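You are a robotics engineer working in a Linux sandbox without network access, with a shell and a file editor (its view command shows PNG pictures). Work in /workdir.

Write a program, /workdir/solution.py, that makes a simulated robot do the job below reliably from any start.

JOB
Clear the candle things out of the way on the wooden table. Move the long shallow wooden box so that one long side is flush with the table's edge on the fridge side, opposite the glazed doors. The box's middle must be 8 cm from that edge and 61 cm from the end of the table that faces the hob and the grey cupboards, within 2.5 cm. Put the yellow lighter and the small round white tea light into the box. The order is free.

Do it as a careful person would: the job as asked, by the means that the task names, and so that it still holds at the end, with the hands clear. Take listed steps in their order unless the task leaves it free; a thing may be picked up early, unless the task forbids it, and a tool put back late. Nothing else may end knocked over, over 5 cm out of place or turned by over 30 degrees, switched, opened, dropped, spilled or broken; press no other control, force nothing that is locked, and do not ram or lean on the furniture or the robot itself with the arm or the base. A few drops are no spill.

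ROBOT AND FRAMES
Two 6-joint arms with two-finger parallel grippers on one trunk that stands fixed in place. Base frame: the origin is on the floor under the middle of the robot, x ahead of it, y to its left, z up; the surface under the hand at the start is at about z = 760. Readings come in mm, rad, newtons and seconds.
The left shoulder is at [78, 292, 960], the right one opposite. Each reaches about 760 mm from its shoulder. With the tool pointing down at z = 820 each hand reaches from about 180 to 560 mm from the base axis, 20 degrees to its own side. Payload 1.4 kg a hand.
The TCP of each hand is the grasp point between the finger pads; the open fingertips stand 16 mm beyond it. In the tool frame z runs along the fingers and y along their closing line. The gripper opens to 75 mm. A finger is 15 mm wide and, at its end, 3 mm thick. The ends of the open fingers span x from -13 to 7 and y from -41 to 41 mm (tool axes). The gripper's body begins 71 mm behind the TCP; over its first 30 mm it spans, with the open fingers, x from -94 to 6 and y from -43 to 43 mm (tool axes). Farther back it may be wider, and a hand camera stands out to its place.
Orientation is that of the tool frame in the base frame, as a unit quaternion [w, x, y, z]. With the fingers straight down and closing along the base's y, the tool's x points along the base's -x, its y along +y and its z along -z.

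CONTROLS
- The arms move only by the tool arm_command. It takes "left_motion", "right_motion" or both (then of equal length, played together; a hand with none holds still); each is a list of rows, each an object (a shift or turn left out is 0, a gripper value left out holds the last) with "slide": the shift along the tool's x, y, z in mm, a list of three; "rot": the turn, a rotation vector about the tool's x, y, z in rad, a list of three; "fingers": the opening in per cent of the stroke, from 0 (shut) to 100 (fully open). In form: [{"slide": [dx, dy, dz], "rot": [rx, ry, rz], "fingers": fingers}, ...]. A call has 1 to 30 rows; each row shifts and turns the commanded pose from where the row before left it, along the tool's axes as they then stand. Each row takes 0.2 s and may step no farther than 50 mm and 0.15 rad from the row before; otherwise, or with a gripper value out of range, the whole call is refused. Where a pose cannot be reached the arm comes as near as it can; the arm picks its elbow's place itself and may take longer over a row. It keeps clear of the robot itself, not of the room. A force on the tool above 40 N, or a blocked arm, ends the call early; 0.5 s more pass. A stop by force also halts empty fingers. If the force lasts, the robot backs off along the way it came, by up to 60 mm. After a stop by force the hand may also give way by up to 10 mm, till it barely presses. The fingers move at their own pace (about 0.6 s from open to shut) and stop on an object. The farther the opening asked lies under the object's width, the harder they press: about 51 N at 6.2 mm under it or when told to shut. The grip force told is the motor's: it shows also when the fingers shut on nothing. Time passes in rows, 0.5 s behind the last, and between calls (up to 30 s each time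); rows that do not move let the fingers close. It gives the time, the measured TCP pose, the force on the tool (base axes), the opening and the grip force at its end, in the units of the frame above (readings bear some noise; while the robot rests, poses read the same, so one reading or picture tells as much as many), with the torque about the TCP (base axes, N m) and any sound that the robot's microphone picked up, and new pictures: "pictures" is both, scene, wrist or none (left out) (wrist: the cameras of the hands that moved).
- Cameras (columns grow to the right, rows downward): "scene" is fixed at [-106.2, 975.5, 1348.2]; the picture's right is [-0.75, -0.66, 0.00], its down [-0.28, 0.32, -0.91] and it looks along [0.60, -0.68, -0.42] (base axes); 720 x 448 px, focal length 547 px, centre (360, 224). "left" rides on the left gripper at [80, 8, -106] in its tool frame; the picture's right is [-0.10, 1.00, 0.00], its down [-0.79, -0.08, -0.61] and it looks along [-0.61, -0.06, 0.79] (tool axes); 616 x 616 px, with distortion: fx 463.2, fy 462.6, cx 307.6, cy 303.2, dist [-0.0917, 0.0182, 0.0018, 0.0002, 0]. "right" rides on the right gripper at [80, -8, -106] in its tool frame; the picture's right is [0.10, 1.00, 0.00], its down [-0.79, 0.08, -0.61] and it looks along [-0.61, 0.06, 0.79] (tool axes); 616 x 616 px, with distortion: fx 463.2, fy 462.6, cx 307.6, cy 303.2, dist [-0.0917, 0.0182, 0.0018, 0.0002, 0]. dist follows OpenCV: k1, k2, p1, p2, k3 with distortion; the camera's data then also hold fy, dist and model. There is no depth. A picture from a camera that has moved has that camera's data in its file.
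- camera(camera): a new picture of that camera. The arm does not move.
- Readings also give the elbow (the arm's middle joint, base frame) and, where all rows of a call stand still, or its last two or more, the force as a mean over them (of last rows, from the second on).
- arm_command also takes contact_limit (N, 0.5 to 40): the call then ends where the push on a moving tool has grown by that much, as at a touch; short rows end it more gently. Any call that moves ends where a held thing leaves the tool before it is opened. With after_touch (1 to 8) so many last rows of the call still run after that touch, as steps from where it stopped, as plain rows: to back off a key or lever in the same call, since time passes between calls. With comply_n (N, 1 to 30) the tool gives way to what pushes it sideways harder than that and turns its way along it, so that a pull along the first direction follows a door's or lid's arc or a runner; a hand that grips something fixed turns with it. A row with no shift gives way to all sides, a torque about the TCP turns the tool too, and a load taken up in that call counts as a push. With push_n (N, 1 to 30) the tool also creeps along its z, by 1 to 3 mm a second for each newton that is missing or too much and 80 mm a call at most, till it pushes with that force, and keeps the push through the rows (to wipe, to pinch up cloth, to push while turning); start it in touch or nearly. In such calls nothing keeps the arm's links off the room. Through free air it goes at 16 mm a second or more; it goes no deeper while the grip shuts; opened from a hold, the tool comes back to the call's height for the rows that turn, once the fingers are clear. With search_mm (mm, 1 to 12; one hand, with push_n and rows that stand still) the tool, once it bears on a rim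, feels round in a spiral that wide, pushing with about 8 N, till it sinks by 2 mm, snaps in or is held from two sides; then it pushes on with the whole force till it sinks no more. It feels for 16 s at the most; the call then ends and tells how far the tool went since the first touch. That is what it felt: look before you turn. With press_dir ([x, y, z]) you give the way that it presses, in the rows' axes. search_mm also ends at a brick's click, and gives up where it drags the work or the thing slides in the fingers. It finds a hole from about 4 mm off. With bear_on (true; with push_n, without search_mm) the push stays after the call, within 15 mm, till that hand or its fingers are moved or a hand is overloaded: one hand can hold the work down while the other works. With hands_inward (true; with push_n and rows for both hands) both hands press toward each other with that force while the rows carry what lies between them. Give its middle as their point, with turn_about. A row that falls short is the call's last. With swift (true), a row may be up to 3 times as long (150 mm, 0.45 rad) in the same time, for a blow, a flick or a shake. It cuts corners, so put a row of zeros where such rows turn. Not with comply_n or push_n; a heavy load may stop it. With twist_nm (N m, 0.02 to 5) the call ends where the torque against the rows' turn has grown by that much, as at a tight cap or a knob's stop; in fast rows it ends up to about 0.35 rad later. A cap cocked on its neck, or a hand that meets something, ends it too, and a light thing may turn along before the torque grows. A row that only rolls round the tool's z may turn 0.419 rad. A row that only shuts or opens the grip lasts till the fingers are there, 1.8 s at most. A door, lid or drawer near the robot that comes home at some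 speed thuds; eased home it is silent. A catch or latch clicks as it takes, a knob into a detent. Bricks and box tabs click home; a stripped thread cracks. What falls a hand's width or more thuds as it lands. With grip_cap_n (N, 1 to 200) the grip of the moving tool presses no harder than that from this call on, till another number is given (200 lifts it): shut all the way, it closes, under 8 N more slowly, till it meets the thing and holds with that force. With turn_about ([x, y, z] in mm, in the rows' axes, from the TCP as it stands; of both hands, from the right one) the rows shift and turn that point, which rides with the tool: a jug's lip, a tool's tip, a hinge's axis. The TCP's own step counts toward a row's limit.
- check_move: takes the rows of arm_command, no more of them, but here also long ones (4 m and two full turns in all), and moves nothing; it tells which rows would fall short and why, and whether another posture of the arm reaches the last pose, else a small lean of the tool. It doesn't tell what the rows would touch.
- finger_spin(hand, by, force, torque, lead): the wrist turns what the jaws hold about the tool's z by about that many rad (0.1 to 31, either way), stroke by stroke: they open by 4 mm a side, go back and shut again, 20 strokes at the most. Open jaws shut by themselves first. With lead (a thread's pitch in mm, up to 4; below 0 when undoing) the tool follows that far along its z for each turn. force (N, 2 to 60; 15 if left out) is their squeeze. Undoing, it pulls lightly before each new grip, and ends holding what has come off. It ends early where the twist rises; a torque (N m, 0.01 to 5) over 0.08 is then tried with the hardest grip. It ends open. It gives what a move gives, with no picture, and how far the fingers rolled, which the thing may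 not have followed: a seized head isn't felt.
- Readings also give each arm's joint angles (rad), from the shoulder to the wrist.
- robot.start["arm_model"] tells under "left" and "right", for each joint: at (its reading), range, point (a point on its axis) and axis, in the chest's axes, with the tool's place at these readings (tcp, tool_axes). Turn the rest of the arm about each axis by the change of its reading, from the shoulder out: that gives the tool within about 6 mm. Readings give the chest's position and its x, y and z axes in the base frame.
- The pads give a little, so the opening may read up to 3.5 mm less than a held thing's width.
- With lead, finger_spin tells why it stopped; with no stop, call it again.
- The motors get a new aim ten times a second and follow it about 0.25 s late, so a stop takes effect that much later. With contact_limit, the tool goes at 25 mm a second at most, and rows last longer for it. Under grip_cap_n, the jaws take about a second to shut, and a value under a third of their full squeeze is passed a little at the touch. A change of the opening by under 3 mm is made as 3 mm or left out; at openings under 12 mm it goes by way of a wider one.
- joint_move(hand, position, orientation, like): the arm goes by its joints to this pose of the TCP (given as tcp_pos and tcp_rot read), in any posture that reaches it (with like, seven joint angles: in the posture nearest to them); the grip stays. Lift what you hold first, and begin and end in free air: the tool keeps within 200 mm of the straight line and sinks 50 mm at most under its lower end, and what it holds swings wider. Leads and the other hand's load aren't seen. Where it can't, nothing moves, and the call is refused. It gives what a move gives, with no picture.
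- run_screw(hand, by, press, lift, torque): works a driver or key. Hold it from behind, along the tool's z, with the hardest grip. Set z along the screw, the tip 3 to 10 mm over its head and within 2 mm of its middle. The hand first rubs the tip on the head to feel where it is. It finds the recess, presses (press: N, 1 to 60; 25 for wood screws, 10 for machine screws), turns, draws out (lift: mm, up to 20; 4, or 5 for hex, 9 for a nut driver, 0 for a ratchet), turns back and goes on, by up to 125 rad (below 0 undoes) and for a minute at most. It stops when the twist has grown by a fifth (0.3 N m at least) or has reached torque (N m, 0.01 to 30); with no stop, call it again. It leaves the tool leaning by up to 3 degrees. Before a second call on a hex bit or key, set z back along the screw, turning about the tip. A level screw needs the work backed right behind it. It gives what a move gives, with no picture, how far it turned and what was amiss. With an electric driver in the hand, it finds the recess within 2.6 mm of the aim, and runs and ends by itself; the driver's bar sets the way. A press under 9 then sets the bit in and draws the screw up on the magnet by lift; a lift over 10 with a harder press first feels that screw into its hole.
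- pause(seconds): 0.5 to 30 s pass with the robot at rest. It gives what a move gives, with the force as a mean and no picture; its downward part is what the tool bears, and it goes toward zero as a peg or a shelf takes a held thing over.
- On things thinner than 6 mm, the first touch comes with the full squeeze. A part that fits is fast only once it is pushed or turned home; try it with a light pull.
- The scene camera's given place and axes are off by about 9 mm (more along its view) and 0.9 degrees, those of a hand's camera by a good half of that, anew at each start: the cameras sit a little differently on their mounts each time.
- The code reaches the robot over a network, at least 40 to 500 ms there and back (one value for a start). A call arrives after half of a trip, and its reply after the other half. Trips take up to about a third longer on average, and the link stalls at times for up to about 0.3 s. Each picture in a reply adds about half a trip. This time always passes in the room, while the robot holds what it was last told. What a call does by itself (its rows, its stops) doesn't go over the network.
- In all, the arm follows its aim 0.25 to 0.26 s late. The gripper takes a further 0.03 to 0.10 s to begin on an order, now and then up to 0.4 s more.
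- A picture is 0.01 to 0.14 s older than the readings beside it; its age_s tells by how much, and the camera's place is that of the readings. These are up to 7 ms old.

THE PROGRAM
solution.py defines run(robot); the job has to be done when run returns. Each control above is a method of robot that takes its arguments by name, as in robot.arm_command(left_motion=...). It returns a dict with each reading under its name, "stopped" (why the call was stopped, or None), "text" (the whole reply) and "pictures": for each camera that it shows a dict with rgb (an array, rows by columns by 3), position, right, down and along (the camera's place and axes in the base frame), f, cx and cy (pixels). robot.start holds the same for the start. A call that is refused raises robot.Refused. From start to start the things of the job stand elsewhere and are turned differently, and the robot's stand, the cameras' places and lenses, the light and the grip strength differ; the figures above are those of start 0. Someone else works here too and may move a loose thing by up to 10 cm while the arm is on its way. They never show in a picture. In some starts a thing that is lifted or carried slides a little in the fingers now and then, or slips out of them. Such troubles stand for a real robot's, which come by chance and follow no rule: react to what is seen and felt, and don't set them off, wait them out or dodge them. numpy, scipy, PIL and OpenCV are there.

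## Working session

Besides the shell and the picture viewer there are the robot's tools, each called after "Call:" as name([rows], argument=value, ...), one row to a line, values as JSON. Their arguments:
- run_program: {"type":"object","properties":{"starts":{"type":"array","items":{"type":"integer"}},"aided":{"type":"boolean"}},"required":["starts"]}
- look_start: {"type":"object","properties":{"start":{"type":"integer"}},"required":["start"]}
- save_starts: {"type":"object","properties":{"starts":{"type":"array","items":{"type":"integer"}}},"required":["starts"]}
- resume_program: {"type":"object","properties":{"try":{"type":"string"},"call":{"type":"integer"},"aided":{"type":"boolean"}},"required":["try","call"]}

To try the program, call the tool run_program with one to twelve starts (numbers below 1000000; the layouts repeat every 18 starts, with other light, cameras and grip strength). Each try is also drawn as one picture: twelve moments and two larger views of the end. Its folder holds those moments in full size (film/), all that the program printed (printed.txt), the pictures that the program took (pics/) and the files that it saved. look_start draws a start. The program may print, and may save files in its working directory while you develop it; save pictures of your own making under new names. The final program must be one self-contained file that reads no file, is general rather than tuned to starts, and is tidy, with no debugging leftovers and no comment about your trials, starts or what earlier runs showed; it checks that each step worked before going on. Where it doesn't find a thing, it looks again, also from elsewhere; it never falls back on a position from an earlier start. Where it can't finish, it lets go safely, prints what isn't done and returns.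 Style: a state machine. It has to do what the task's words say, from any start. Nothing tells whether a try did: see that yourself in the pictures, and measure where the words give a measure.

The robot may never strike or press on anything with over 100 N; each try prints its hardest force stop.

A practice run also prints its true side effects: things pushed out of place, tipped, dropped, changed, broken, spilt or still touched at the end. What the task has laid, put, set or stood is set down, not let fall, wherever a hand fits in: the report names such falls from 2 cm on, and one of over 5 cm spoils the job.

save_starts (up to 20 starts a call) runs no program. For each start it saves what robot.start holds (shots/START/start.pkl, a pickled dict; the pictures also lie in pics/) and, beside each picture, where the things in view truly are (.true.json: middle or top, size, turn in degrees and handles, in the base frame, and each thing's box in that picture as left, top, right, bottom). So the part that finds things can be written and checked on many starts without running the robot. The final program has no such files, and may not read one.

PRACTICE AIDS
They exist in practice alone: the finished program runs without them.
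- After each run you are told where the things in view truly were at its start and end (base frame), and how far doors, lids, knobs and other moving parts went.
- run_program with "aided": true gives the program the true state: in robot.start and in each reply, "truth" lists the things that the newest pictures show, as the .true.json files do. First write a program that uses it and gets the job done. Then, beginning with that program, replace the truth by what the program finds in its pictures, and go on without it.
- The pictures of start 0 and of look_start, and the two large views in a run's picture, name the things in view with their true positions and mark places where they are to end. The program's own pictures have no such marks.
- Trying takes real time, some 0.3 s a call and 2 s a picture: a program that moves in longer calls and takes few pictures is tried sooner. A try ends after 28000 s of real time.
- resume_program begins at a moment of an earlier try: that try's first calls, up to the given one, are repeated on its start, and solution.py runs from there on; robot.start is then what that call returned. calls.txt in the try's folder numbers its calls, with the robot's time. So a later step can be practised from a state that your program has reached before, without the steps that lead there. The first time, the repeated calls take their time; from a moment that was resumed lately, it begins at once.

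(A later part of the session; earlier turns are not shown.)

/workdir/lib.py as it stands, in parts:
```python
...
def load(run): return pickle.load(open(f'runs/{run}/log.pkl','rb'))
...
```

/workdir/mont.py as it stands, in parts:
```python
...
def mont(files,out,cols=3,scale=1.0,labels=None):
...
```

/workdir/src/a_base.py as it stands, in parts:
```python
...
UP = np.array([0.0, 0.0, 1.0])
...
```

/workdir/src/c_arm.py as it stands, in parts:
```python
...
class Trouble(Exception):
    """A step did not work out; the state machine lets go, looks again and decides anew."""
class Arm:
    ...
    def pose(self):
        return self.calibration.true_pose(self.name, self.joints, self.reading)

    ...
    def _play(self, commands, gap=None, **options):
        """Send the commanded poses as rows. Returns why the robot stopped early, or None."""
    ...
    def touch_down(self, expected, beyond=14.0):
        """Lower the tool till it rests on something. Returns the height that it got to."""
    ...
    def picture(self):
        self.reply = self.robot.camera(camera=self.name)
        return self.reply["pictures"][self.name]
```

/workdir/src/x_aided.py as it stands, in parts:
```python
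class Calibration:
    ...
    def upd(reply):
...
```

```bash
cd /workdir && cat src/c_arm.py src/d_plan.py
```

```text
# ---------------------------------------------------------------------------- the arms

class Trouble(Exception):
    """A step did not work out; the state machine lets go, looks again and decides anew."""


class Arm:
    """One arm. Poses passed in and out are true ones: the readings' errors are allowed for."""

    def __init__(self, robot, name, calibration):
        self.robot, self.name, self.calibration = robot, name, calibration
        self.chain = calibration.chains[name]
        self.reply = robot.start
        self.command = self.reading

    @property
    def reading(self):
        return Pose(np.array(self.reply[f"{self.name}_tcp_pos"], float),
                    quaternion_axes(self.reply[f"{self.name}_tcp_rot"]))

    @property
    def joints(self):
        return np.array(self.reply[f"{self.name}_joint angles"])[self.chain.used]

    @property
    def gap(self):
        return self.reply[f"{self.name}_finger_gap"]

    @property
    def pose(self):
        return self.calibration.true_pose(self.name, self.joints, self.reading)

    def solve(self, pose, joints=None):
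        """The joint readings at which the tool truly has this pose, or None."""
        return self.calibration.solve(self.name, pose, self.joints if joints is None else joints)

    def solve_path(self, poses, joints=None):
        """The joint readings at the last of the poses if all of them can be reached, else None."""
        for pose in poses:
            joints = self.solve(pose, joints)
            if joints is None:
                break
        return joints

    def _play(self, commands, gap=None, **options):
        """Send the commanded poses as rows. Returns why the robot stopped early, or None."""
        for first in range(0, len(commands), 30):
            rows, last = [], self.command
            for pose in commands[first:first + 30]:
                rows.append({"slide": (last.axes.T @ (pose.pos - last.pos)).tolist(),
                             "rot": rotation_vector(last.axes.T @ pose.axes).tolist()})
                if gap is not None:
                    rows[-1]["fingers"] = float(np.clip(100 * gap / STROKE, 0, 100))
                last = pose
            self.reply = self.robot.arm_command(**{f"{self.name}_motion": rows}, **options)
            shift, turn = self.reading.offset_to(last)
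            astray = np.linalg.norm(shift) > 30 or np.linalg.norm(turn) > deg(8)
            fell_short = astray or "out of reach" in self.reply["text"]
            self.command = self.reading if self.reply["stopped"] or fell_short else last
            if self.reply["stopped"]:
                return self.reply["stopped"]
        return None

    def _aim(self, pose):
        """The command that takes the tool from where it is to the pose, keeping its present lag."""
        return self.command.moved(*self.pose.offset_to(pose))

    def transit_path(self, goal, start=None):
        """Commanded poses from joint readings to joint readings; every one of them is in reach."""
        start = self.joints if start is None else start
        shares = np.linspace(0, 1, 9)
        coarse = [self.chain.forward(start + (goal - start) * s)[0] for s in shares]
        offsets = [a.offset_to(b) for a, b in zip(coarse, coarse[1:])]
        rows = max(max(np.linalg.norm(shift) / 35, np.linalg.norm(turn) / 0.11) for shift, turn in offsets)
        count = int(np.ceil(rows * len(offsets))) + 1
        return [self.chain.forward(start + (goal - start) * k / count)[0] for k in range(1, count + 1)]

    def transit(self, pose, gap=None):
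        """A longer move through free air."""
        goal = self.solve(pose)
        if goal is None:
            raise Trouble(f"the {self.name} hand cannot reach a pose on its way")
        path = self.transit_path(goal)
        stop = self._play(self.command.line_to(path[0], 45, 0.14) + path[1:], gap)
        if stop:
            raise Trouble(stop)

    def move(self, pose, within=None, stride=20.0, gap=None):
        """A straight move; with a tolerance, what friction left undone is made up afterwards."""
        for _ in range(4):
            stop = self._play(self.command.line_to(self._aim(pose), stride, 0.1), gap)
            if stop:
                raise Trouble(stop)
            shift, turn = self.pose.offset_to(pose)
            if within is None or max(np.linalg.norm(shift), 100 * np.linalg.norm(turn)) < within:
                break

    def glide(self, poses):
        """Pass through the poses in short moves, each of which corrects the one before."""
        for pose in poses:
            for step in self.pose.line_to(pose, 35.0, 0.25):
                self.move(step, stride=15.0)

    def touch_down(self, expected, beyond=14.0):
        """Lower the tool till it rests on something. Returns the height that it got to."""
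        below = expected.shifted(-beyond * UP)
        for _ in range(8):
            before = self.pose.pos[2]
            stop = self._play(self.command.line_to(self._aim(below), 4.0, 0.1), contact_limit=7.0)
            if stop and "changed by as much as was asked" not in stop:
                raise Trouble(stop)
            if before - self.pose.pos[2] < 0.8:
                break
        return self.pose.pos[2]

    def fingers(self, gap, force=200.0):
        """Open or shut the fingers on the spot."""
        self._play([self.command] * (2 if gap else 5), gap, grip_cap_n=force)

    def picture(self):
        self.reply = self.robot.camera(camera=self.name)
        return self.reply["pictures"][self.name]


# ---------------------------------------------------------------------------- planning

LOOK_BACK = 110.0  # distance from a grasp at which the hand stops to look
CARRY_HEIGHT = BOX_HEIGHT + 12.0
WALL_GAP = 44.0
ITEM_GAP = {TEA_LIGHT: 64.0, LIGHTER: 50.0}


class Layout:
    """What is known to stand on the table."""

    def __init__(self):
        self.box = None
        self.items = {}
        self.pots = []  # (middle, radius)
        self.mat = np.empty((0, 2))  # points on its outline

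    def in_box(self, name):
        spot = self.items.get(name)
        return spot is not None and self.box.outside(spot.xy, BOX_LENGTH, BOX_WIDTH) < -BOX_WALL - 6

    def posts(self, names):
        """Upright cylinders (x, y, radius, top) for the pots and the named items."""
        posts = [(*xy, radius, TABLE_Z + POT_HEIGHT) for xy, radius in self.pots]
        for name in names:
            length, width, height = ITEM_SIZE[name]
            for along in np.unique([width - length, 0, length - width]) / 2:
                posts.append((*self.items[name].place([along, 0]), width / 2 + 1, TABLE_Z + BOX_FLOOR + height))
        return np.array(posts).reshape(-1, 4)

    def clearance(self, poses, gap, touching=None):
        """Least distance of the hand from all but the thing that it is meant to touch."""
        spheres = hand_spheres(gap)
        centres = np.concatenate([pose.place(spheres[:, :3]) for pose in poses])
        radii = np.tile(spheres[:, 3], len(poses))
        xy, z = centres[:, :2], centres[:, 2]
        solids = [(np.linalg.norm(xy - post[:2], axis=1) - post[2], post[3])
                  for post in self.posts(name for name in self.items if name != touching)]
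        if self.box is not None and touching != "box":
            to_wall = np.abs(self.box.outside(xy, BOX_LENGTH - BOX_WALL, BOX_WIDTH - BOX_WALL)) - BOX_WALL / 2
            solids.append((to_wall, TABLE_Z + BOX_HEIGHT))
        gaps = [np.hypot(np.maximum(aside, 0), np.maximum(z - top, 0)) - radii for aside, top in solids]
        gaps.append((z - TABLE_Z - radii)[radii > 12])
        return min(gap.min() for gap in gaps)

    def box_clearance(self, spots):
        """For each place of the box, its distance from the things that stand outside it."""
        posts = self.posts(name for name in self.items if not self.in_box(name))
        points = np.concatenate([posts[:, :2], self.mat, [[1e4, 0.0]]])
        radii = np.r_[posts[:, 2], np.zeros(len(self.mat) + 1)]
        return np.array([(spot.outside(points, BOX_LENGTH, BOX_WIDTH) - radii).min() for spot in spots])


def pinch_pose(xy, floor, yaw, tilt):
    """The tool's pose with its fingertips on the floor, either side of a flat thing at xy."""
    pose = Pose.downward([0, 0, 0], yaw, tilt)
    return pose.shifted(np.r_[xy - pose.place(PINCH)[:2], floor - pose.place(FINGER_ENDS)[:, 2].min()])


def crowding(clearance, wanted):
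    """The cost of having less room than wanted."""
    return 0.25 * max(0.0, wanted - clearance) ** 2


@dataclass
class Pick:
    """A way to take an item and to set it down in the box."""
    arm: Arm
    yaw: float
    tilt: float
    drop: Spot


def plan_drop(layout, arm, name, tilt, joints):
    """The best place and tool yaw for setting an item down in the box, and its cost."""
    length, width, _ = ITEM_SIZE[name]
    options = []
    for along, turn in itertools.product((-90, -55, -20, 20, 55, 90), (0, -20, 20, -40, 40)):
        xy = layout.box.place([along, 0])
        reach = xy - arm.chain.points[0][:2]
        yaw = np.arctan2(reach[1], reach[0]) + deg(turn)
        pose = pinch_pose(xy, TABLE_Z + BOX_FLOOR, yaw, tilt)
        room = layout.clearance([pose, pose.backed(50)], width + 20, touching=name)
        others = [np.linalg.norm(xy - spot.xy) - length / 2 - 20 for other, spot in layout.items.items()
                  if other != name]
        cost = crowding(room, 20) + crowding(min(others, default=99), 35)
        cost += 0.1 * abs(turn) + 0.1 * abs(abs(along) - 55) + 0.05 * np.linalg.norm(reach)
        if room > 3:
            options.append((cost, Spot(xy, yaw), pose))
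    for cost, spot, pose in sorted(options, key=lambda option: option[0]):
        if arm.solve_path([pose.shifted(CARRY_HEIGHT * UP), pose, pose.backed(70)], joints) is not None:
            return spot, cost
    return None, np.inf


def plan_pick(layout, arms, name):
    """The roomiest and most upright grasp of an item from which the box can be reached."""
    spot, options = layout.items[name], []
    for arm in arms:
        reach = spot.xy - arm.chain.points[0][:2]
        outward = np.arctan2(reach[1], reach[0])
        if name == LIGHTER:
            along = outward + wrap(spot.yaw - outward, np.pi)
            yaws = [(along + flip + deg(skew), 3.0 * abs(skew)) for flip in (0, -np.pi, np.pi)
                    for skew in (0, -12, 12)]
        else:
            yaws = [(outward + deg(turn), 0.0) for turn in range(-100, 101, 10)]
        for (yaw, cost), tilt in itertools.product(yaws, range(0, 43, 3)):
            if abs(yaw - outward) > deg(115):
                continue
            pose = pinch_pose(spot.xy, TABLE_Z, yaw, deg(tilt))
            way = [pose, pose.backed(40), pose.backed(LOOK_BACK), pose.shifted(CARRY_HEIGHT * UP)]
            room = layout.clearance(way, ITEM_GAP[name], touching=name)
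            cost += crowding(room, 20) + 0.8 * tilt + 5 * abs(yaw - outward) + 0.1 * np.linalg.norm(reach)
            if room > -3:
                options.append((cost, arm, yaw, deg(tilt), way))
    for _, arm, yaw, tilt, way in sorted(options, key=lambda option: option[0]):
        spare = way[0].shifted(at_height(12 * heading(yaw), -8))
        joints = arm.solve_path([spare] + way)
        if joints is not None:
            drop, _ = plan_drop(layout, arm, name, tilt, joints)
            if drop is not None:
                return Pick(arm, yaw, tilt, drop)
    return None


@dataclass
class Hold:
    """A way to hold the box by a long wall and to slide it along a route."""
    arm: Arm
    point: np.ndarray  # in the box's frame
    turn: float  # the tool's yaw against the box's
    tilt: float
    route: list

    def pose(self, box):
        tips = TABLE_Z + BOX_FLOOR + 5.0
        return pinch_pose(box.place(self.point), tips, box.yaw + self.turn, self.tilt)


def plan_route(layout, goal):
    """Places of the box on the shortest roomy way to the goal, and the cost of that way."""
    start, best = layout.box, (np.inf, None)
    first_steps = [(0, 0), (0, 40), (0, 90), (-40, 40), (-60, 0), (40, 0), (0, -40)]
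    last_steps = [(0, 0), (0, 80), (0, 150), (0, 220), (0, 300), (60, 150), (60, 220), (0, -80)]
    for first, last in itertools.product(first_steps, last_steps):
        corners = [start, Spot(start.xy + first, start.yaw), Spot(goal.xy + last, goal.yaw), goal]
        route, length = [], 0.0
        for a, b in zip(corners, corners[1:]):
            count = int(np.ceil(max(a.distance(b) / 25, abs(b.yaw - a.yaw) / deg(8))))
            route += [Spot(a.xy + (b.xy - a.xy) * s, a.yaw + (b.yaw - a.yaw) * s)
                      for s in np.linspace(0, 1, count + 1)[1:]]
            length += a.distance(b)
        room = layout.box_clearance([start] + route)
        stays_on_table = min(spot.xy[0] for spot in corners) > min(start.xy[0], goal.xy[0]) - 1
        if route and stays_on_table and room.min() > min(room[0] - 1, 5):
            cost = length + sum(crowding(gap, 35) for gap in room)
            best = min(best, (cost, route), key=lambda option: option[0])
    return best


def plan_hold(layout, arms, goal):
    """The easiest hold by which one hand can take the box all the way to its goal."""
    box, options = layout.box, []
    nearest = box.yaw + wrap(goal.yaw - box.yaw, np.pi)
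    for yaw in (nearest, nearest - np.pi * np.sign(nearest - box.yaw)):
        if abs(yaw - box.yaw) > deg(140):
            continue
        length, route = plan_route(layout, Spot(goal.xy, yaw))
        if route is None:
            continue
        for arm, side, along, turn, tilt in itertools.product(
                arms, (-1, 1), (0, -45, 45, -90, 90), (0, np.pi), (0, 12, 24)):
            hold = Hold(arm, np.array([along, side * (BOX_WIDTH - BOX_WALL) / 2]), turn, deg(tilt), route)
            poses = [hold.pose(spot) for spot in [box] + route]
            room = min(layout.clearance([poses[0].backed(LOOK_BACK), poses[0]], WALL_GAP, touching="box"),
                       layout.clearance(poses[-1:], WALL_GAP, touching="box"))
            if room > 0:
                reach = max(np.linalg.norm(pose.pos - arm.chain.points[0]) for pose in (poses[0], poses[-1]))
                cost = 0.2 * length + crowding(room, 25) + 0.5 * abs(along) + 2 * tilt + 0.2 * reach
                options.append((cost, hold, poses))
    for _, hold, poses in sorted(options, key=lambda option: option[0]):
        ends = [poses[0].backed(LOOK_BACK)], [poses[-1], poses[-1].backed(60)]
        if hold.arm.solve_path(ends[0] + poses[::3] + ends[1]) is not None:
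            return hold
    return None
```

```bash
cd /workdir && cat src/x_aided.py src/z_debug.py; cat lib.py mont.py
```

```text
class Calibration:
    def __init__(self, start):
        chest = Pose(np.array(start["chest position"], float), np.array(start["chest axes"], float).T)
        self.chains = {n: Chain(start["arm_model"][n], chest) for n in ("left", "right")}
    def true_pose(self, name, joints, reading): return reading
    def solve(self, name, pose, joints): return self.chains[name].solve(pose, joints)

def P(x,y,z,yaw,tilt): return Pose.downward([x,y,z],deg(yaw),deg(tilt))
def job(robot):
    cal=Calibration(robot.start); L,R=Arm(robot,'left',cal),Arm(robot,'right',cal); lay=Layout(); T={}
    def upd(reply):
        for t in reply.get('truth',[]): T[t['name']]=t
        sp=lambda n: Spot(np.array(T[n]['centre'][:2]),deg(T[n]['yaw']))
        if 'seed box' in T: lay.box=sp('seed box')
        for n in ITEM_SIZE:
            if n in T: lay.items[n]=sp(n)
        lay.pots=[(sp(n).xy,T[n]['size'][0]/2) for n in('jade plant','carved coconut bowl') if n in T]
        if 'glass table mat' in T:
            e=np.linspace(-1,1,15); lay.mat=sp('glass table mat').place([(155*a,117*b) for a in e for b in e if max(abs(a),abs(b))==1])
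    def look(a,tag): robot.tag=tag; a.picture(); upd(a.reply)
    upd(robot.start)
    ty=T['drop-leaf table']['top'][1]; goal=Spot(np.array([329.,ty-273]),np.pi/2)
    home={L:P(230,330,1025,5,4),R:P(270,goal.xy[1]-270,1040,42,8)}
    for a,p in ((L,P(240,440,1025,15,4)),(R,P(230,-60,1010,5,4)),(R,P(300,-200,1085,15,22)),(L,P(230,180,1020,-10,4)),(L,P(320,230,1080,-25,22)),(L,home[L]),(R,home[R])):
        a.transit(p,0); look(a,'survey')
    def do_box():
        h=plan_hold(lay,[L,R],goal); a=h.arm; print('hold',a.name,h.point,h.turn,h.tilt,len(h.route),lay.box_clearance(h.route).round())
        b0=lay.box
        a.transit(h.pose(lay.box).backed(LOOK_BACK),WALL_GAP); look(a,'boxlook')
        if lay.box.distance(b0)>10: print('moved'); return do_box()
        a.move(h.pose(lay.box).backed(40),within=3); look(a,'boxhover'); look(R,'observe')
        if lay.box.distance(b0)>10: print('moved'); return do_box()
        a.move(h.pose(lay.box),within=2.5,stride=10); a.fingers(0); print('gap',a.gap)
        a.glide([h.pose(s).shifted(2*UP) for s in h.route[1::2]+h.route[-1:]]); a.move(h.pose(h.route[-1]),within=2)
        look(R,'held'); print(T['seed box'])
        a.fingers(WALL_GAP); a.move(a.pose.backed(60)); a.transit(P(230,230,1020,-15,4),0); look(L,'check'); look(R,'check'); a.transit(home[a],0)
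    def do_item(n):
        k=plan_pick(lay,[L,R],n); a=k.arm; print('pick',n,a.name,np.degrees([k.yaw,k.tilt]),k.drop)
        s0=lay.items[n]; fl=T[n]['foot_top_z'][0]
        g=lambda: pinch_pose(lay.items[n].xy,fl,k.yaw,k.tilt)
        a.transit(g().backed(LOOK_BACK),ITEM_GAP[n]); look(a,'look '+n)
        for back in (50,22):
            if lay.items[n].distance(s0)>10: print('moved',lay.items[n]); a.move(a.pose.backed(40)); a.transit(home[a],0); look(a,'survey'); return do_item(n)
            a.move(g().backed(back),within=2.5); look(a,'hover '+n)
        z=a.touch_down(g()); print('touch',z-g().pos[2],a.pose.pos-g().pos); look(a,'down '+n)
        a.fingers(0,20); print('gap',a.gap,a.reply[a.name+'_finger_force']); look(a,'grip '+n); print(T[n])
        z=a.pose.pos[2]+CARRY_HEIGHT-(fl-760)
        a.move(a.pose.shifted((z-a.pose.pos[2])*UP),within=3,stride=10); look(a,'lifted '+n); print(T[n])
        d=pinch_pose(k.drop.xy,TABLE_Z+BOX_FLOOR,k.drop.yaw,k.tilt)
        a.glide([d.shifted((z-d.pos[2])*UP)]); look(a,'over '+n); print(T[n])
        a.move(d.shifted(12*UP)); print('down',a.touch_down(d)-d.pos[2]); a.fingers(ITEM_SIZE[n][1]+20); look(a,'set '+n); print(T[n])
        a.move(a.pose.backed(70)); a.transit(P(230,230,1020,-15,4) if a is L else home[a],0); look(L,'check'); look(R,'check'); a.transit(home[a],0)
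    for f in (do_box,lambda:do_item(TEA_LIGHT),lambda:do_item(LIGHTER)):
        for attempt in range(3):
            try: f(); break
            except Trouble as e:
                print('TROUBLE',e)
                for a in (L,R):
                    if a.pose.pos[2]<900: look(a,'trouble'); a.fingers(60); a.move(a.pose.shifted(70*UP)); a.transit(home[a],0)
                look(L,'check'); look(R,'check'); print(T)
def run(robot): job(robot)


class _Tap:
    def __init__(s, robot):
        s.r, s.start, s.Refused, s.tag, s.log = robot, robot.start, robot.Refused, '', [dict(robot.start, tag='start')]
        s.trace = []
    def __getattr__(s, name):
        def call(**kw):
            r = getattr(s.r, name)(**kw)
            d = dict(r, tag=s.tag, call=name); d['args'] = kw; s.log.append(d)
            for h in ('left', 'right'):
                if h + '_motion' in kw:
                    s.trace.append(f"{len(s.log)-1} t{r['time_s']} {h} n{len(kw[h+'_motion'])} {r[h+'_tcp_pos']} F{r[h+'_wrist_force']} gap {r[h+'_finger_gap']} {(r['stopped'] or '')[:110]} {[l for l in r['text'].splitlines() if 'reach' in l or 'sound' in l]}")
            return r
        return call
_run = run
def run(robot):
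    import pickle
    np.set_printoptions(precision=1, suppress=True, linewidth=160)
    tap = _Tap(robot)
    try: _run(tap)
    finally:
        pickle.dump(tap.log, open('log.pkl', 'wb')); open('trace.txt', 'w').write('\n'.join(tap.trace))
import numpy as np, json, pickle, cv2
from scipy.spatial.transform import Rotation as Rot
from scipy.optimize import least_squares
def camRt(p):
    R=np.array([p['right'],p['down'],p['along']],float).T
    U,_,V=np.linalg.svd(R)
    return U@V,np.array(p['position'],float)
def proj(p,X,R=None,t=None):
    if R is None: R,t=camRt(p)
    c=(np.asarray(X,float)-t)@R
    x,y=c[...,0]/c[...,2],c[...,1]/c[...,2]
    if 'dist' in p:
        k1,k2,p1,p2,k3=p['dist']; r2=x*x+y*y
        g=1+k1*r2+k2*r2*r2+k3*r2**3
        x,y=x*g+2*p1*x*y+p2*(r2+2*x*x),y*g+p1*(r2+2*y*y)+2*p2*x*y
    return np.stack([p['f']*x+p['cx'],p.get('fy',p['f'])*y+p['cy']],-1)
def corners(t):
    c=np.array(t['centre']);s=np.array(t['size'])/2
    a=np.radians(t['yaw'])
    R=Rot.from_euler('z',a).as_matrix()
    if t['name']=='tea light':
        th=np.linspace(0,2*np.pi,48,endpoint=False)
        return np.array([c+[19*np.cos(q),19*np.sin(q),z] for q in th for z in(-7,7)])
    return np.array([c+R@(s*[i,j,k]) for i in(-1,1) for j in(-1,1) for k in(-1,1)])
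def rectify(p,z=760,x0=150,x1=1150,y0=-450,y1=750,res=2.,R=None,t=None,grid=True):
    xs=np.arange(x1,x0,-res); ys=np.arange(y1,y0,-res)
    X=np.stack(list(np.meshgrid(xs,ys,indexing='ij'))+[np.full((len(xs),len(ys)),float(z))],-1)
    if R is None: R,t=camRt(p)
    uv=proj(p,X,R,t).astype(np.float32)
    c=(X-t)@R; bad=(c[...,2]<1)|(np.hypot(c[...,0],c[...,1])>1.2*c[...,2]); uv[bad]=-10
    im=cv2.remap(np.ascontiguousarray(p['rgb'][...,::-1]),uv[...,0],uv[...,1],cv2.INTER_LINEAR)
    if grid:
        for x in range(int(np.ceil(x0/100))*100,int(x1),100):
            r=int((x1-x)/res); im[r,::4]=(0,255,0); cv2.putText(im,str(x),(0,r),0,.35,(0,255,0))
        for y in range(int(np.ceil(y0/100))*100,int(y1),100):
            c=int((y1-y)/res); im[::4,c]=(0,255,0); cv2.putText(im,str(y),(c,10),0,.35,(0,255,0))
    return im
def load(run): return pickle.load(open(f'runs/{run}/log.pkl','rb'))
def start(s): return pickle.load(open(f'shots/{s}/start.pkl','rb'))
import sys,cv2,numpy as np
def mont(files,out,cols=3,scale=1.0,labels=None):
    ims=[cv2.imread(f) if isinstance(f,str) else f for f in files]
    ims=[cv2.resize(i,None,fx=scale,fy=scale,interpolation=cv2.INTER_AREA if scale<1 else cv2.INTER_CUBIC) for i in ims]
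    h=max(i.shape[0] for i in ims);w=max(i.shape[1] for i in ims)
    rows=(len(ims)+cols-1)//cols
    M=np.zeros((rows*h,cols*w,3),np.uint8)
    for k,i in enumerate(ims):
        y,x=(k//cols)*h,(k%cols)*w
        M[y:y+i.shape[0],x:x+i.shape[1]]=i
        l=labels[k] if labels else (files[k][-28:] if isinstance(files[k],str) else str(k))
        cv2.putText(M,str(l),(x+3,y+14),0,0.45,(0,255,255),1)
    cv2.imwrite(out,M)
if __name__=='__main__':
    mont(sys.argv[4:],sys.argv[1],int(sys.argv[2]),float(sys.argv[3]))
```

Call:
run_program(starts=[0,1,2], aided=true)

```text
start 0: the program crashed; ended at 5 s after 4 calls; force stops 0; side effects: none; picture: runs/006_start0/film.png
truly, at the start (base frame, mm): seed box middle [401.0, 207.0, 775.0], turned 0.0 degrees; drop-leaf table top [650.0, 330.0, 760.0], turned 0.0 degrees; lighter middle [564.0, -135.0, 769.0], turned 42.0 degrees; tea light middle [575.0, 22.0, 767.0], turned -84.0 degrees; glass table mat middle [600.0, -123.0, 762.0], turned 0.0 degrees; carved coconut bowl middle [662.0, -52.0, 823.0], turned 0.0 degrees; jade plant middle [690.0, -175.0, 854.0], turned 0.0 degrees
truly, at the end (base frame, mm): seed box middle [401.0, 207.0, 775.0], turned 0.0 degrees; drop-leaf table top [650.0, 330.0, 760.0], turned 0.0 degrees; lighter middle [564.0, -135.0, 769.0], turned 42.0 degrees; tea light middle [575.0, 22.0, 767.0], turned -84.0 degrees; glass table mat middle [600.0, -123.0, 762.0], turned 0.0 degrees
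Traceback (most recent call last):
  File "solution.py", line 573, in run
    try: _run(tap)
         ~~~~^^^^^
  File "solution.py", line 552, in run
    def run(robot): job(robot)
                    ~~~^^^^^^^
  File "solution.py", line 516, in job
    a.transit(p,0); look(a,'survey')
    ~~~~~~~~~^^^^^
  File "solution.py", line 260, in transit
    goal = self.solve(pose)
  File "solution.py", line 215, in solve
    return self.calibration.solve(self.name, pose, self.joints if joints is None else joints)
                                                   ^^^^^^^^^^^
  File "solution.py", line 203, in joints
    return np.array(self.reply[f"{self.name}_joint angles"])[self.chain.used]
                    ~~~~~~~~~~^^^^^^^^^^^^^^^^^^^^^^^^^^^^^
KeyError: 'right_joint angles'

start 1: the program crashed; ended at 6 s after 4 calls; force stops 0; side effects: none; picture: runs/006_start1/film.png
truly, at the start (base frame, mm): seed box middle [438.0, 183.0, 775.0], turned 0.0 degrees; drop-leaf table top [650.0, 330.0, 760.0], turned 0.0 degrees; lighter middle [564.0, -135.0, 769.0], turned 42.0 degrees; tea light middle [566.0, 49.0, 767.0], turned 177.0 degrees; glass table mat middle [600.0, -123.0, 762.0], turned 0.0 degrees; carved coconut bowl middle [662.0, -52.0, 823.0], turned 0.0 degrees
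truly, at the end (base frame, mm): seed box middle [438.0, 183.0, 775.0], turned 0.0 degrees; drop-leaf table top [650.0, 330.0, 760.0], turned 0.0 degrees; lighter middle [564.0, -135.0, 769.0], turned 42.0 degrees; tea light middle [566.0, 49.0, 767.0], turned 177.0 degrees
Traceback (most recent call last):
  File "solution.py", line 573, in run
    try: _run(tap)
         ~~~~^^^^^
  File "solution.py", line 552, in run
    def run(robot): job(robot)
                    ~~~^^^^^^^
  File "solution.py", line 516, in job
    a.transit(p,0); look(a,'survey')
    ~~~~~~~~~^^^^^
  File "solution.py", line 260, in transit
    goal = self.solve(pose)
  File "solution.py", line 215, in solve
    return self.calibration.solve(self.name, pose, self.joints if joints is None else joints)
                                                   ^^^^^^^^^^^
  File "solution.py", line 203, in joints
    return np.array(self.reply[f"{self.name}_joint angles"])[self.chain.used]
                    ~~~~~~~~~~^^^^^^^^^^^^^^^^^^^^^^^^^^^^^
KeyError: 'right_joint angles'

start 2: the program crashed; ended at 6 s after 4 calls; force stops 0; side effects: none; picture: runs/006_start2/film.png
truly, at the start (base frame, mm): seed box middle [377.0, 168.0, 775.0], turned 0.0 degrees; drop-leaf table top [650.0, 330.0, 760.0], turned 0.0 degrees; lighter middle [564.0, -135.0, 769.0], turned 42.0 degrees; tea light middle [585.0, 59.0, 767.0], turned -115.0 degrees; glass table mat middle [600.0, -123.0, 762.0], turned 0.0 degrees; carved coconut bowl middle [662.0, -52.0, 823.0], turned 0.0 degrees; jade plant middle [690.0, -175.0, 854.0], turned 0.0 degrees
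truly, at the end (base frame, mm): seed box middle [377.0, 168.0, 775.0], turned 0.0 degrees; drop-leaf table top [650.0, 330.0, 760.0], turned 0.0 degrees; lighter middle [564.0, -135.0, 769.0], turned 42.0 degrees; tea light middle [585.0, 59.0, 767.0], turned -115.0 degrees; glass table mat middle [600.0, -123.0, 762.0], turned 0.0 degrees
Traceback (most recent call last):
  File "solution.py", line 573, in run
    try: _run(tap)
         ~~~~^^^^^
  File "solution.py", line 552, in run
    def run(robot): job(robot)
                    ~~~^^^^^^^
  File "solution.py", line 516, in job
    a.transit(p,0); look(a,'survey')
    ~~~~~~~~~^^^^^
  File "solution.py", line 260, in transit
    goal = self.solve(pose)
  File "solution.py", line 215, in solve
    return self.calibration.solve(self.name, pose, self.joints if joints is None else joints)
                                                   ^^^^^^^^^^^
  File "solution.py", line 203, in joints
    return np.array(self.reply[f"{self.name}_joint angles"])[self.chain.used]
                    ~~~~~~~~~~^^^^^^^^^^^^^^^^^^^^^^^^^^^^^
KeyError: 'right_joint angles'
```

```bash
cd /workdir && python -c "
from lib import *
L=load('006_start0')
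for r in L: print(r['tag'],r.get('call'),[k for k in r if k not in('text','args')]); 
print(L[1]['text']); print(L[2]['text'])
"; cat runs/006_start0/calls.txt
```

```text
start None ['stopped', 'time_s', 'left_tcp_pos', 'left_tcp_rot', 'left_wrist_force', 'left_torque', 'left_finger_gap', 'left_finger_force', 'left_joint angles', 'left_elbow', 'right_tcp_pos', 'right_tcp_rot', 'right_wrist_force', 'right_torque', 'right_finger_gap', 'right_finger_force', 'right_joint angles', 'right_elbow', 'chest position', 'chest axes', 'truth', 'pictures', 'arm_model', 'tag']
 arm_command ['stopped', 'time_s', 'left_tcp_pos', 'left_tcp_rot', 'left_wrist_force', 'left_torque', 'left_finger_gap', 'left_finger_force', 'left_joint angles', 'left_elbow', 'right_tcp_pos', 'right_tcp_rot', 'right_wrist_force', 'right_torque', 'right_finger_gap', 'right_finger_force', 'right_joint angles', 'right_elbow', "left joints allow a turn about the tool's z of", 'chest position', 'chest axes', 'truth', 'pictures', 'tag', 'call']
survey camera ['stopped', 'taken', 'truth', 'pictures', 'tag', 'call']
survey arm_command ['stopped', 'time_s', 'left_tcp_pos', 'left_tcp_rot', 'left_wrist_force', 'left_torque', 'left_finger_gap', 'left_finger_force', 'left_joint angles', 'left_elbow', 'right_tcp_pos', 'right_tcp_rot', 'right_wrist_force', 'right_torque', 'right_finger_gap', 'right_finger_force', 'right_joint angles', 'right_elbow', "right joints allow a turn about the tool's z of", 'chest position', 'chest axes', 'truth', 'pictures', 'tag', 'call']
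survey camera ['stopped', 'taken', 'truth', 'pictures', 'tag', 'call']
time_s: 2.6
left_tcp_pos: [240.4, 442.3, 1025.3]
left_tcp_rot: [0.033, -0.13, 0.991, 0.005]
left_wrist_force: [5.0, 1.8, 2.9]
left_torque: [0.04, 0.09, 0.04]
left_finger_gap: 0.0
left_finger_force: 37.8
left_joint angles: [-0.616, -0.049, 0.0, 1.682, 1.443, 1.55, -0.356]
left_elbow: [66.1, 303.9, 1223.9]
right_tcp_pos: [317.8, -100.4, 981.5]
right_tcp_rot: [0.002, -0.002, 1.0, 0.001]
right_wrist_force: [-1.9, 0.3, -0.8]
right_torque: [0.03, 0.0, 0.02]
right_finger_gap: 74.9
right_finger_force: 0.1
right_joint angles: [0.585, 0.344, 0.0, 1.414, 1.381, 1.571, 0.581]
right_elbow: [151.1, -240.2, 1209.1]
left joints allow a turn about the tool's z of: [1.745, -2.618]
chest position: [0.2, 0.1, 960.0]
chest axes: [[1.0, 0.0, 0.0], [0.0, 1.0, 0.0], [0.0, 0.0, 1.0]]
taken
1 2.6 s arm_command
2 2.7 s camera
3 4.4 s arm_command
4 4.6 s camera
```

```bash
cd /workdir && python - <<'E'
import re
s=open('src/c_arm.py').read()
s=s.replace('''        self.reply = self.robot.camera(camera=self.name)
        return self.reply["pictures"][self.name]
''','''        return self.robot.camera(camera=self.name)["pictures"][self.name]
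''')
open('src/c_arm.py','w').write(s)
s=open('src/x_aided.py').read()
s=s.replace("robot.tag=tag; a.picture(); upd(a.reply)","robot.tag=tag; a.picture(); upd(robot.log[-1])")
open('src/x_aided.py','w').write(s)
s=open('src/z_debug.py').read()
s=s.replace("d = dict(r, tag=s.tag, call=name);","d = dict(s.log[-1] if name == 'camera' else {}); d.update(r, tag=s.tag, call=name); d.pop('arm_model', None);")
open('src/z_debug.py','w').write(s)
E
cat src/a_base.py src/c_arm.py src/d_plan.py src/x_aided.py src/z_debug.py > solution.py
```

```text
(no output)
```

Call:
run_program(starts=[0,1], aided=true)

```text
start 0: the program ran to its end; ended at 134 s after 118 calls; force stops 0; side effects: none; picture: runs/007_start0/film.png
truly, at the start (base frame, mm): seed box middle [401.0, 207.0, 775.0], turned 0.0 degrees; drop-leaf table top [650.0, 330.0, 760.0], turned 0.0 degrees; lighter middle [564.0, -135.0, 769.0], turned 42.0 degrees; tea light middle [575.0, 22.0, 767.0], turned -84.0 degrees; glass table mat middle [600.0, -123.0, 762.0], turned 0.0 degrees; carved coconut bowl middle [662.0, -52.0, 823.0], turned 0.0 degrees; jade plant middle [690.0, -175.0, 854.0], turned 0.0 degrees
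truly, at the end (base frame, mm): seed box middle [335.0, 59.0, 775.0], turned -91.0 degrees; drop-leaf table top [650.0, 330.0, 760.0], turned 0.0 degrees; lighter middle [346.0, 19.0, 772.0], turned 46.0 degrees; tea light middle [585.0, 20.0, 767.0], turned -80.0 degrees; glass table mat middle [600.0, -123.0, 762.0], turned 0.0 degrees
truly, parts that move: table leaf turns from 0 (shut) to 90 (open) degrees: -0 at the start, -0 to -0 on the way, -0 at the end
hold left [  0. -76.] 0 0.0 18 [71. 64. 70. 64. 52. 49. 61. 70. 74. 73. 66. 64. 46. 36. 36. 36. 36. 36.]
gap 6.9
{'name': 'seed box', 'centre': [335.0, 60.0, 777.0], 'size': [320.0, 160.0, 30.0], 'yaw': -91.0, 'tilt': 0, 'foot_top_z': [761.0, 793.0]}
pick tea light left [-38.4  27. ] Spot(xy=array([336., 115.]), yaw=np.float64(-0.591180360725089))
touch 15.073943114288454 [-8.6  6.  15.1]
gap 0.0 0.1
{'name': 'tea light', 'centre': [585.0, 20.0, 767.0], 'size': [38.0, 38.0, 14.0], 'yaw': -80.0, 'tilt': 0, 'foot_top_z': [760.0, 774.0]}
{'name': 'tea light', 'centre': [585.0, 20.0, 767.0], 'size': [38.0, 38.0, 14.0], 'yaw': -80.0, 'tilt': 0, 'foot_top_z': [760.0, 774.0]}
{'name': 'tea light', 'centre': [585.0, 20.0, 767.0], 'size': [38.0, 38.0, 14.0], 'yaw': -80.0, 'tilt': 0, 'foot_top_z': [760.0, 774.0]}
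down 3.673943114288477
{'name': 'tea light', 'centre': [585.0, 20.0, 767.0], 'size': [38.0, 38.0, 14.0], 'yaw': -80.0, 'tilt': 0, 'foot_top_z': [760.0, 774.0]}
pick lighter right [42. 33.] Spot(xy=array([334.,   4.]), yaw=np.float64(0.8373951070276294))
touch 0.9580757377981399 [ 0.8 -2.1  1. ]
gap 21.4 16.7
{'name': 'lighter', 'centre': [564.0, -135.0, 770.0], 'size': [78.0, 22.0, 11.0], 'yaw': 42.0, 'tilt': 0, 'foot_top_z': [764.0, 775.0]}
{'name': 'lighter', 'centre': [564.0, -135.0, 807.0], 'size': [78.0, 22.0, 11.0], 'yaw': 42.0, 'tilt': 0, 'foot_top_z': [801.0, 813.0]}
{'name': 'lighter', 'centre': [337.0, 8.0, 807.0], 'size': [78.0, 22.0, 11.0], 'yaw': 48.0, 'tilt': 1, 'foot_top_z': [801.0, 813.0]}
down 1.8580757377981172
{'name': 'lighter', 'centre': [346.0, 19.0, 772.0], 'size': [78.0, 22.0, 11.0], 'yaw': 46.0, 'tilt': 0, 'foot_top_z': [767.0, 778.0]}

start 1: the program ran to its end; ended at 185 s after 123 calls; force stops 0; side effects: none; picture: runs/007_start1/film.png
truly, at the start (base frame, mm): seed box middle [438.0, 183.0, 775.0], turned 0.0 degrees; drop-leaf table top [650.0, 330.0, 760.0], turned 0.0 degrees; lighter middle [564.0, -135.0, 769.0], turned 42.0 degrees; tea light middle [566.0, 49.0, 767.0], turned 177.0 degrees; glass table mat middle [600.0, -123.0, 762.0], turned 0.0 degrees; carved coconut bowl middle [662.0, -52.0, 823.0], turned 0.0 degrees
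truly, at the end (base frame, mm): seed box middle [347.0, 148.0, 775.0], turned -91.0 degrees; drop-leaf table top [650.0, 330.0, 760.0], turned 0.0 degrees; lighter middle [351.0, 108.0, 772.0], turned 54.0 degrees; tea light middle [566.0, 49.0, 767.0], turned 177.0 degrees; glass table mat middle [600.0, -123.0, 762.0], turned 0.0 degrees
truly, parts that move: table leaf turns from 0 (shut) to 90 (open) degrees: -0 at the start, -0 to -0 on the way, -0 at the end
hold left [ 0. 76.] 0 0.0 21 [34. 35. 41. 37. 45. 59. 48. 39. 47. 59. 67. 71. 70. 64. 64. 46. 36. 36. 36. 36. 36.]
gap 6.8
{'name': 'seed box', 'centre': [328.0, 61.0, 775.0], 'size': [320.0, 160.0, 30.0], 'yaw': -91.0, 'tilt': 0, 'foot_top_z': [760.0, 790.0]}
pick tea light left [-26.4  21. ] Spot(xy=array([329., 116.]), yaw=np.float64(-0.6000076517800037))
touch 16.67087342831826 [-4.7  1.8 16.7]
gap 0.0 43.1
{'name': 'tea light', 'centre': [566.0, 49.0, 767.0], 'size': [38.0, 38.0, 14.0], 'yaw': 177.0, 'tilt': 0, 'foot_top_z': [760.0, 774.0]}
{'name': 'tea light', 'centre': [566.0, 49.0, 767.0], 'size': [38.0, 38.0, 14.0], 'yaw': 177.0, 'tilt': 0, 'foot_top_z': [760.0, 774.0]}
{'name': 'tea light', 'centre': [566.0, 49.0, 767.0], 'size': [38.0, 38.0, 14.0], 'yaw': 177.0, 'tilt': 0, 'foot_top_z': [760.0, 774.0]}
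down -0.02912657168167243
{'name': 'tea light', 'centre': [566.0, 49.0, 767.0], 'size': [38.0, 38.0, 14.0], 'yaw': 177.0, 'tilt': 0, 'foot_top_z': [760.0, 774.0]}
pick lighter right [42. 33.] Spot(xy=array([348.,  95.]), yaw=np.float64(0.9407406396716118))
touch -3.9419242622018373 [ 0.3 -0.7 -3.9]
gap 21.2 16.7
{'name': 'lighter', 'centre': [563.0, -135.0, 770.0], 'size': [78.0, 22.0, 11.0], 'yaw': 42.0, 'tilt': 0, 'foot_top_z': [764.0, 775.0]}
{'name': 'lighter', 'centre': [563.0, -135.0, 807.0], 'size': [78.0, 22.0, 11.0], 'yaw': 42.0, 'tilt': 0, 'foot_top_z': [801.0, 813.0]}
{'name': 'lighter', 'centre': [349.0, 102.0, 811.0], 'size': [78.0, 22.0, 11.0], 'yaw': 54.0, 'tilt': 1, 'foot_top_z': [804.0, 817.0]}
down -2.54192426220186
{'name': 'lighter', 'centre': [352.0, 109.0, 772.0], 'size': [78.0, 22.0, 11.0], 'yaw': 54.0, 'tilt': 0, 'foot_top_z': [767.0, 778.0]}
```

```bash
cd /workdir && cat > show.py <<'E'
import sys
from lib import *
from mont import mont
def pics(run,pat=None):
    out=[]
    for k,r in enumerate(load(run)):
        for n,p in r.get('pictures',{}).items():
            if n=='scene': continue
            if pat is None or any(q in r['tag'] for q in pat.split('|')): out.append((k,r['tag'],n,p,r))
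    return out
if __name__=='__main__':
    ims=[];lab=[]
    for run in sys.argv[1].split(','):
        for k,tag,n,p,r in pics(run,sys.argv[2]):
            ims.append(np.ascontiguousarray(p['rgb'][...,::-1])); lab.append(f'{run[4:]} {k} {tag} {n[0]}')
    mont(ims,'pics/m.png',int(sys.argv[3]),float(sys.argv[4]),lab)
E
python show.py 007_start0,007_start1 'look tea|hover tea|down tea' 4 0.6; cat runs/007_start0/trace.txt | sed -n 20,60p
```

```text
30 t33.6 left n2 [283.0, 172.5, 789.3] F[6.2, -2.6, -6.0] gap 6.9  []
31 t34.6 left n2 [273.1, 182.6, 789.2] F[2.8, -1.8, -5.7] gap 6.9  []
32 t35.6 left n2 [265.0, 189.8, 789.8] F[-0.9, -0.4, -4.4] gap 6.9  []
33 t36.7 left n2 [258.7, 200.0, 789.6] F[1.9, -2.2, -5.7] gap 6.9  []
34 t37.8 left n2 [252.2, 209.4, 789.5] F[1.6, -2.4, -3.2] gap 6.9  []
35 t38.9 left n2 [253.8, 184.6, 790.8] F[-2.5, 3.9, -2.4] gap 6.9  []
36 t39.9 left n2 [254.1, 157.5, 788.5] F[-2.3, 2.7, -3.6] gap 6.9  []
37 t41.0 left n2 [253.6, 133.0, 787.8] F[-1.9, 4.0, -2.5] gap 6.9  []
38 t42.0 left n2 [254.6, 108.5, 788.8] F[-2.5, 4.3, -3.1] gap 6.9  []
39 t43.0 left n2 [253.3, 83.2, 788.4] F[-1.9, 4.2, -3.9] gap 6.9  []
40 t44.1 left n2 [253.1, 58.7, 788.9] F[-1.7, 3.4, -4.0] gap 6.9  []
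41 t44.9 left n1 [253.6, 58.3, 788.9] F[0.0, 1.7, -4.1] gap 6.9  []
42 t45.7 left n1 [253.2, 58.1, 788.9] F[-0.6, 1.5, -3.3] gap 6.9  []
44 t47.2 left n2 [260.2, 57.7, 791.0] F[-0.3, 1.1, -1.7] gap 43.9  []
45 t48.6 left n4 [257.6, 56.9, 848.8] F[1.8, -1.2, -3.0] gap 43.9  []
46 t51.9 left n13 [229.6, 231.5, 1016.7] F[2.6, -0.9, 0.7] gap 0.0  []
49 t53.9 left n5 [231.1, 331.5, 1023.7] F[0.9, -0.4, -0.9] gap 0.0  []
50 t57.9 left n16 [529.5, 61.5, 878.1] F[-7.0, 3.5, -0.1] gap 63.4  []
52 t59.5 left n4 [552.3, 40.4, 820.8] F[-8.5, 5.6, 0.6] gap 63.4  []
54 t60.7 left n2 [565.9, 30.9, 798.8] F[-12.2, 6.7, 1.6] gap 63.4  []
55 t61.6 left n1 [562.2, 31.8, 793.6] F[2.9, -0.9, -1.0] gap 63.4  []
56 t62.4 left n1 [562.0, 31.7, 793.4] F[-0.1, 1.3, -0.4] gap 63.4  []
57 t63.2 left n1 [560.0, 32.3, 790.3] F[6.0, -2.8, -0.9] gap 63.4  []
59 t64.6 left n8 [561.4, 31.9, 791.6] F[2.1, -0.8, 1.1] gap 63.4 stopped in row 3 (left hand): the force on the tool changed by as much as was asked; the commanded pose now li []
61 t69.3 left n5 [559.9, 32.7, 790.3] F[2.7, -1.7, -0.1] gap 0.0  []
63 t71.1 left n5 [557.6, 34.1, 819.3] F[-0.6, 0.1, -3.2] gap 0.0  []
64 t72.1 left n2 [560.6, 32.7, 834.2] F[0.4, -0.3, -2.1] gap 0.0  []
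66 t73.6 left n3 [533.0, 43.6, 837.8] F[11.1, -5.1, -0.3] gap 0.0  []
67 t74.8 left n3 [503.2, 53.3, 834.0] F[7.1, -3.7, -0.2] gap 0.0  []
68 t76.1 left n3 [474.4, 64.9, 834.4] F[7.0, -3.1, -0.3] gap 0.0  []
69 t77.3 left n3 [445.2, 75.8, 835.5] F[5.0, -2.8, -1.1] gap 0.0  []
70 t78.5 left n3 [418.1, 87.0, 833.4] F[6.4, -2.5, -1.2] gap 0.0  []
71 t79.8 left n3 [388.4, 95.6, 833.0] F[5.2, -2.2, -1.5] gap 0.0  []
72 t81.0 left n3 [359.2, 107.7, 833.7] F[4.1, -1.3, -0.6] gap 0.0  []
73 t82.3 left n3 [330.9, 118.1, 833.4] F[5.5, -2.3, -1.5] gap 0.0  []
75 t83.6 left n2 [332.3, 117.6, 800.7] F[-0.9, -0.3, 2.0] gap 0.0  []
76 t85.5 left n9 [331.0, 118.0, 786.2] F[1.3, -0.6, 0.5] gap 0.0 stopped in row 6 (left hand): the force on the tool changed by as much as was asked; the commanded pose now li []
77 t86.8 left n5 [331.3, 118.1, 786.2] F[-0.5, 1.1, -0.4] gap 0.0 stopped in row 3 (left hand): the force on the tool changed by as much as was asked; the commanded pose now li []
78 t88.2 left n2 [332.3, 120.0, 787.7] F[-0.7, 0.5, 0.5] gap 58.1  []
80 t89.9 left n4 [307.2, 135.5, 848.2] F[3.3, -0.9, -1.0] gap 58.1  []
81 t92.3 left n9 [229.9, 229.7, 1018.6] F[-0.9, -0.9, -1.8] gap 0.0  []
```

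View /workdir/pics/m.png

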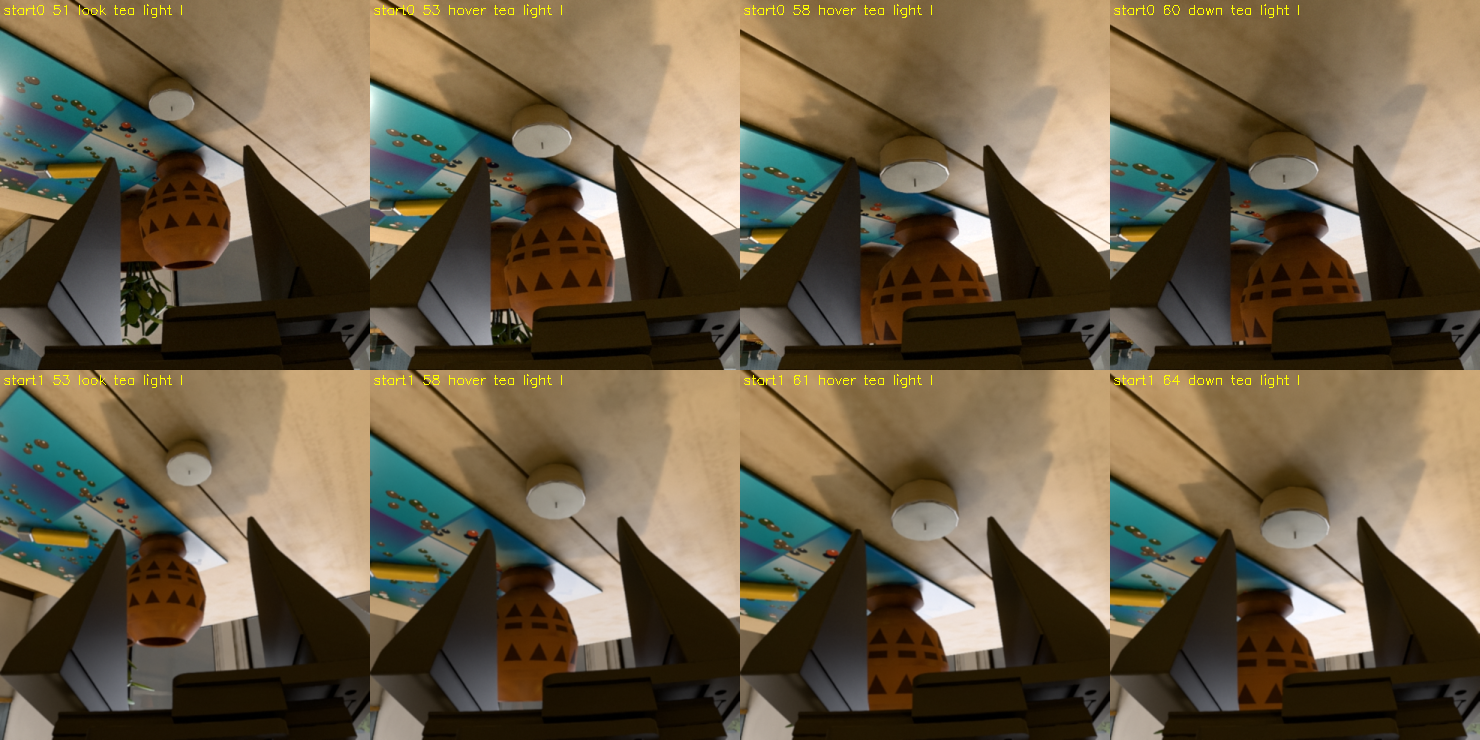

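```bash
cd /workdir && python - <<'E'
s=open('src/c_arm.py').read()
a=s.index('    def touch_down'); b=s.index('    def fingers')
s=s[:a]+'''    def touch_down(self):
        """Let the tool sink till it rests lightly on something. Returns the height that it got to."""
        for _ in range(4):
            before = self.pose.pos[2]
            stop = self._play([self.command] * 6, push_n=2.0, press_dir=(-UP @ self.pose.axes).tolist())
            self.command = self.reading
            if stop:
                raise Trouble(stop)
            if before - self.pose.pos[2] < 1.0:
                break
        return self.pose.pos[2]

'''+s[b:]
open('src/c_arm.py','w').write(s)
s=open('src/x_aided.py').read()
s=s.replace("a.touch_down(g())","a.touch_down()").replace("a.touch_down(d)","a.touch_down()")
open('src/x_aided.py','w').write(s)
E
cat src/a_base.py src/c_arm.py src/d_plan.py src/x_aided.py src/z_debug.py > solution.py
```

```text
(no output)
```

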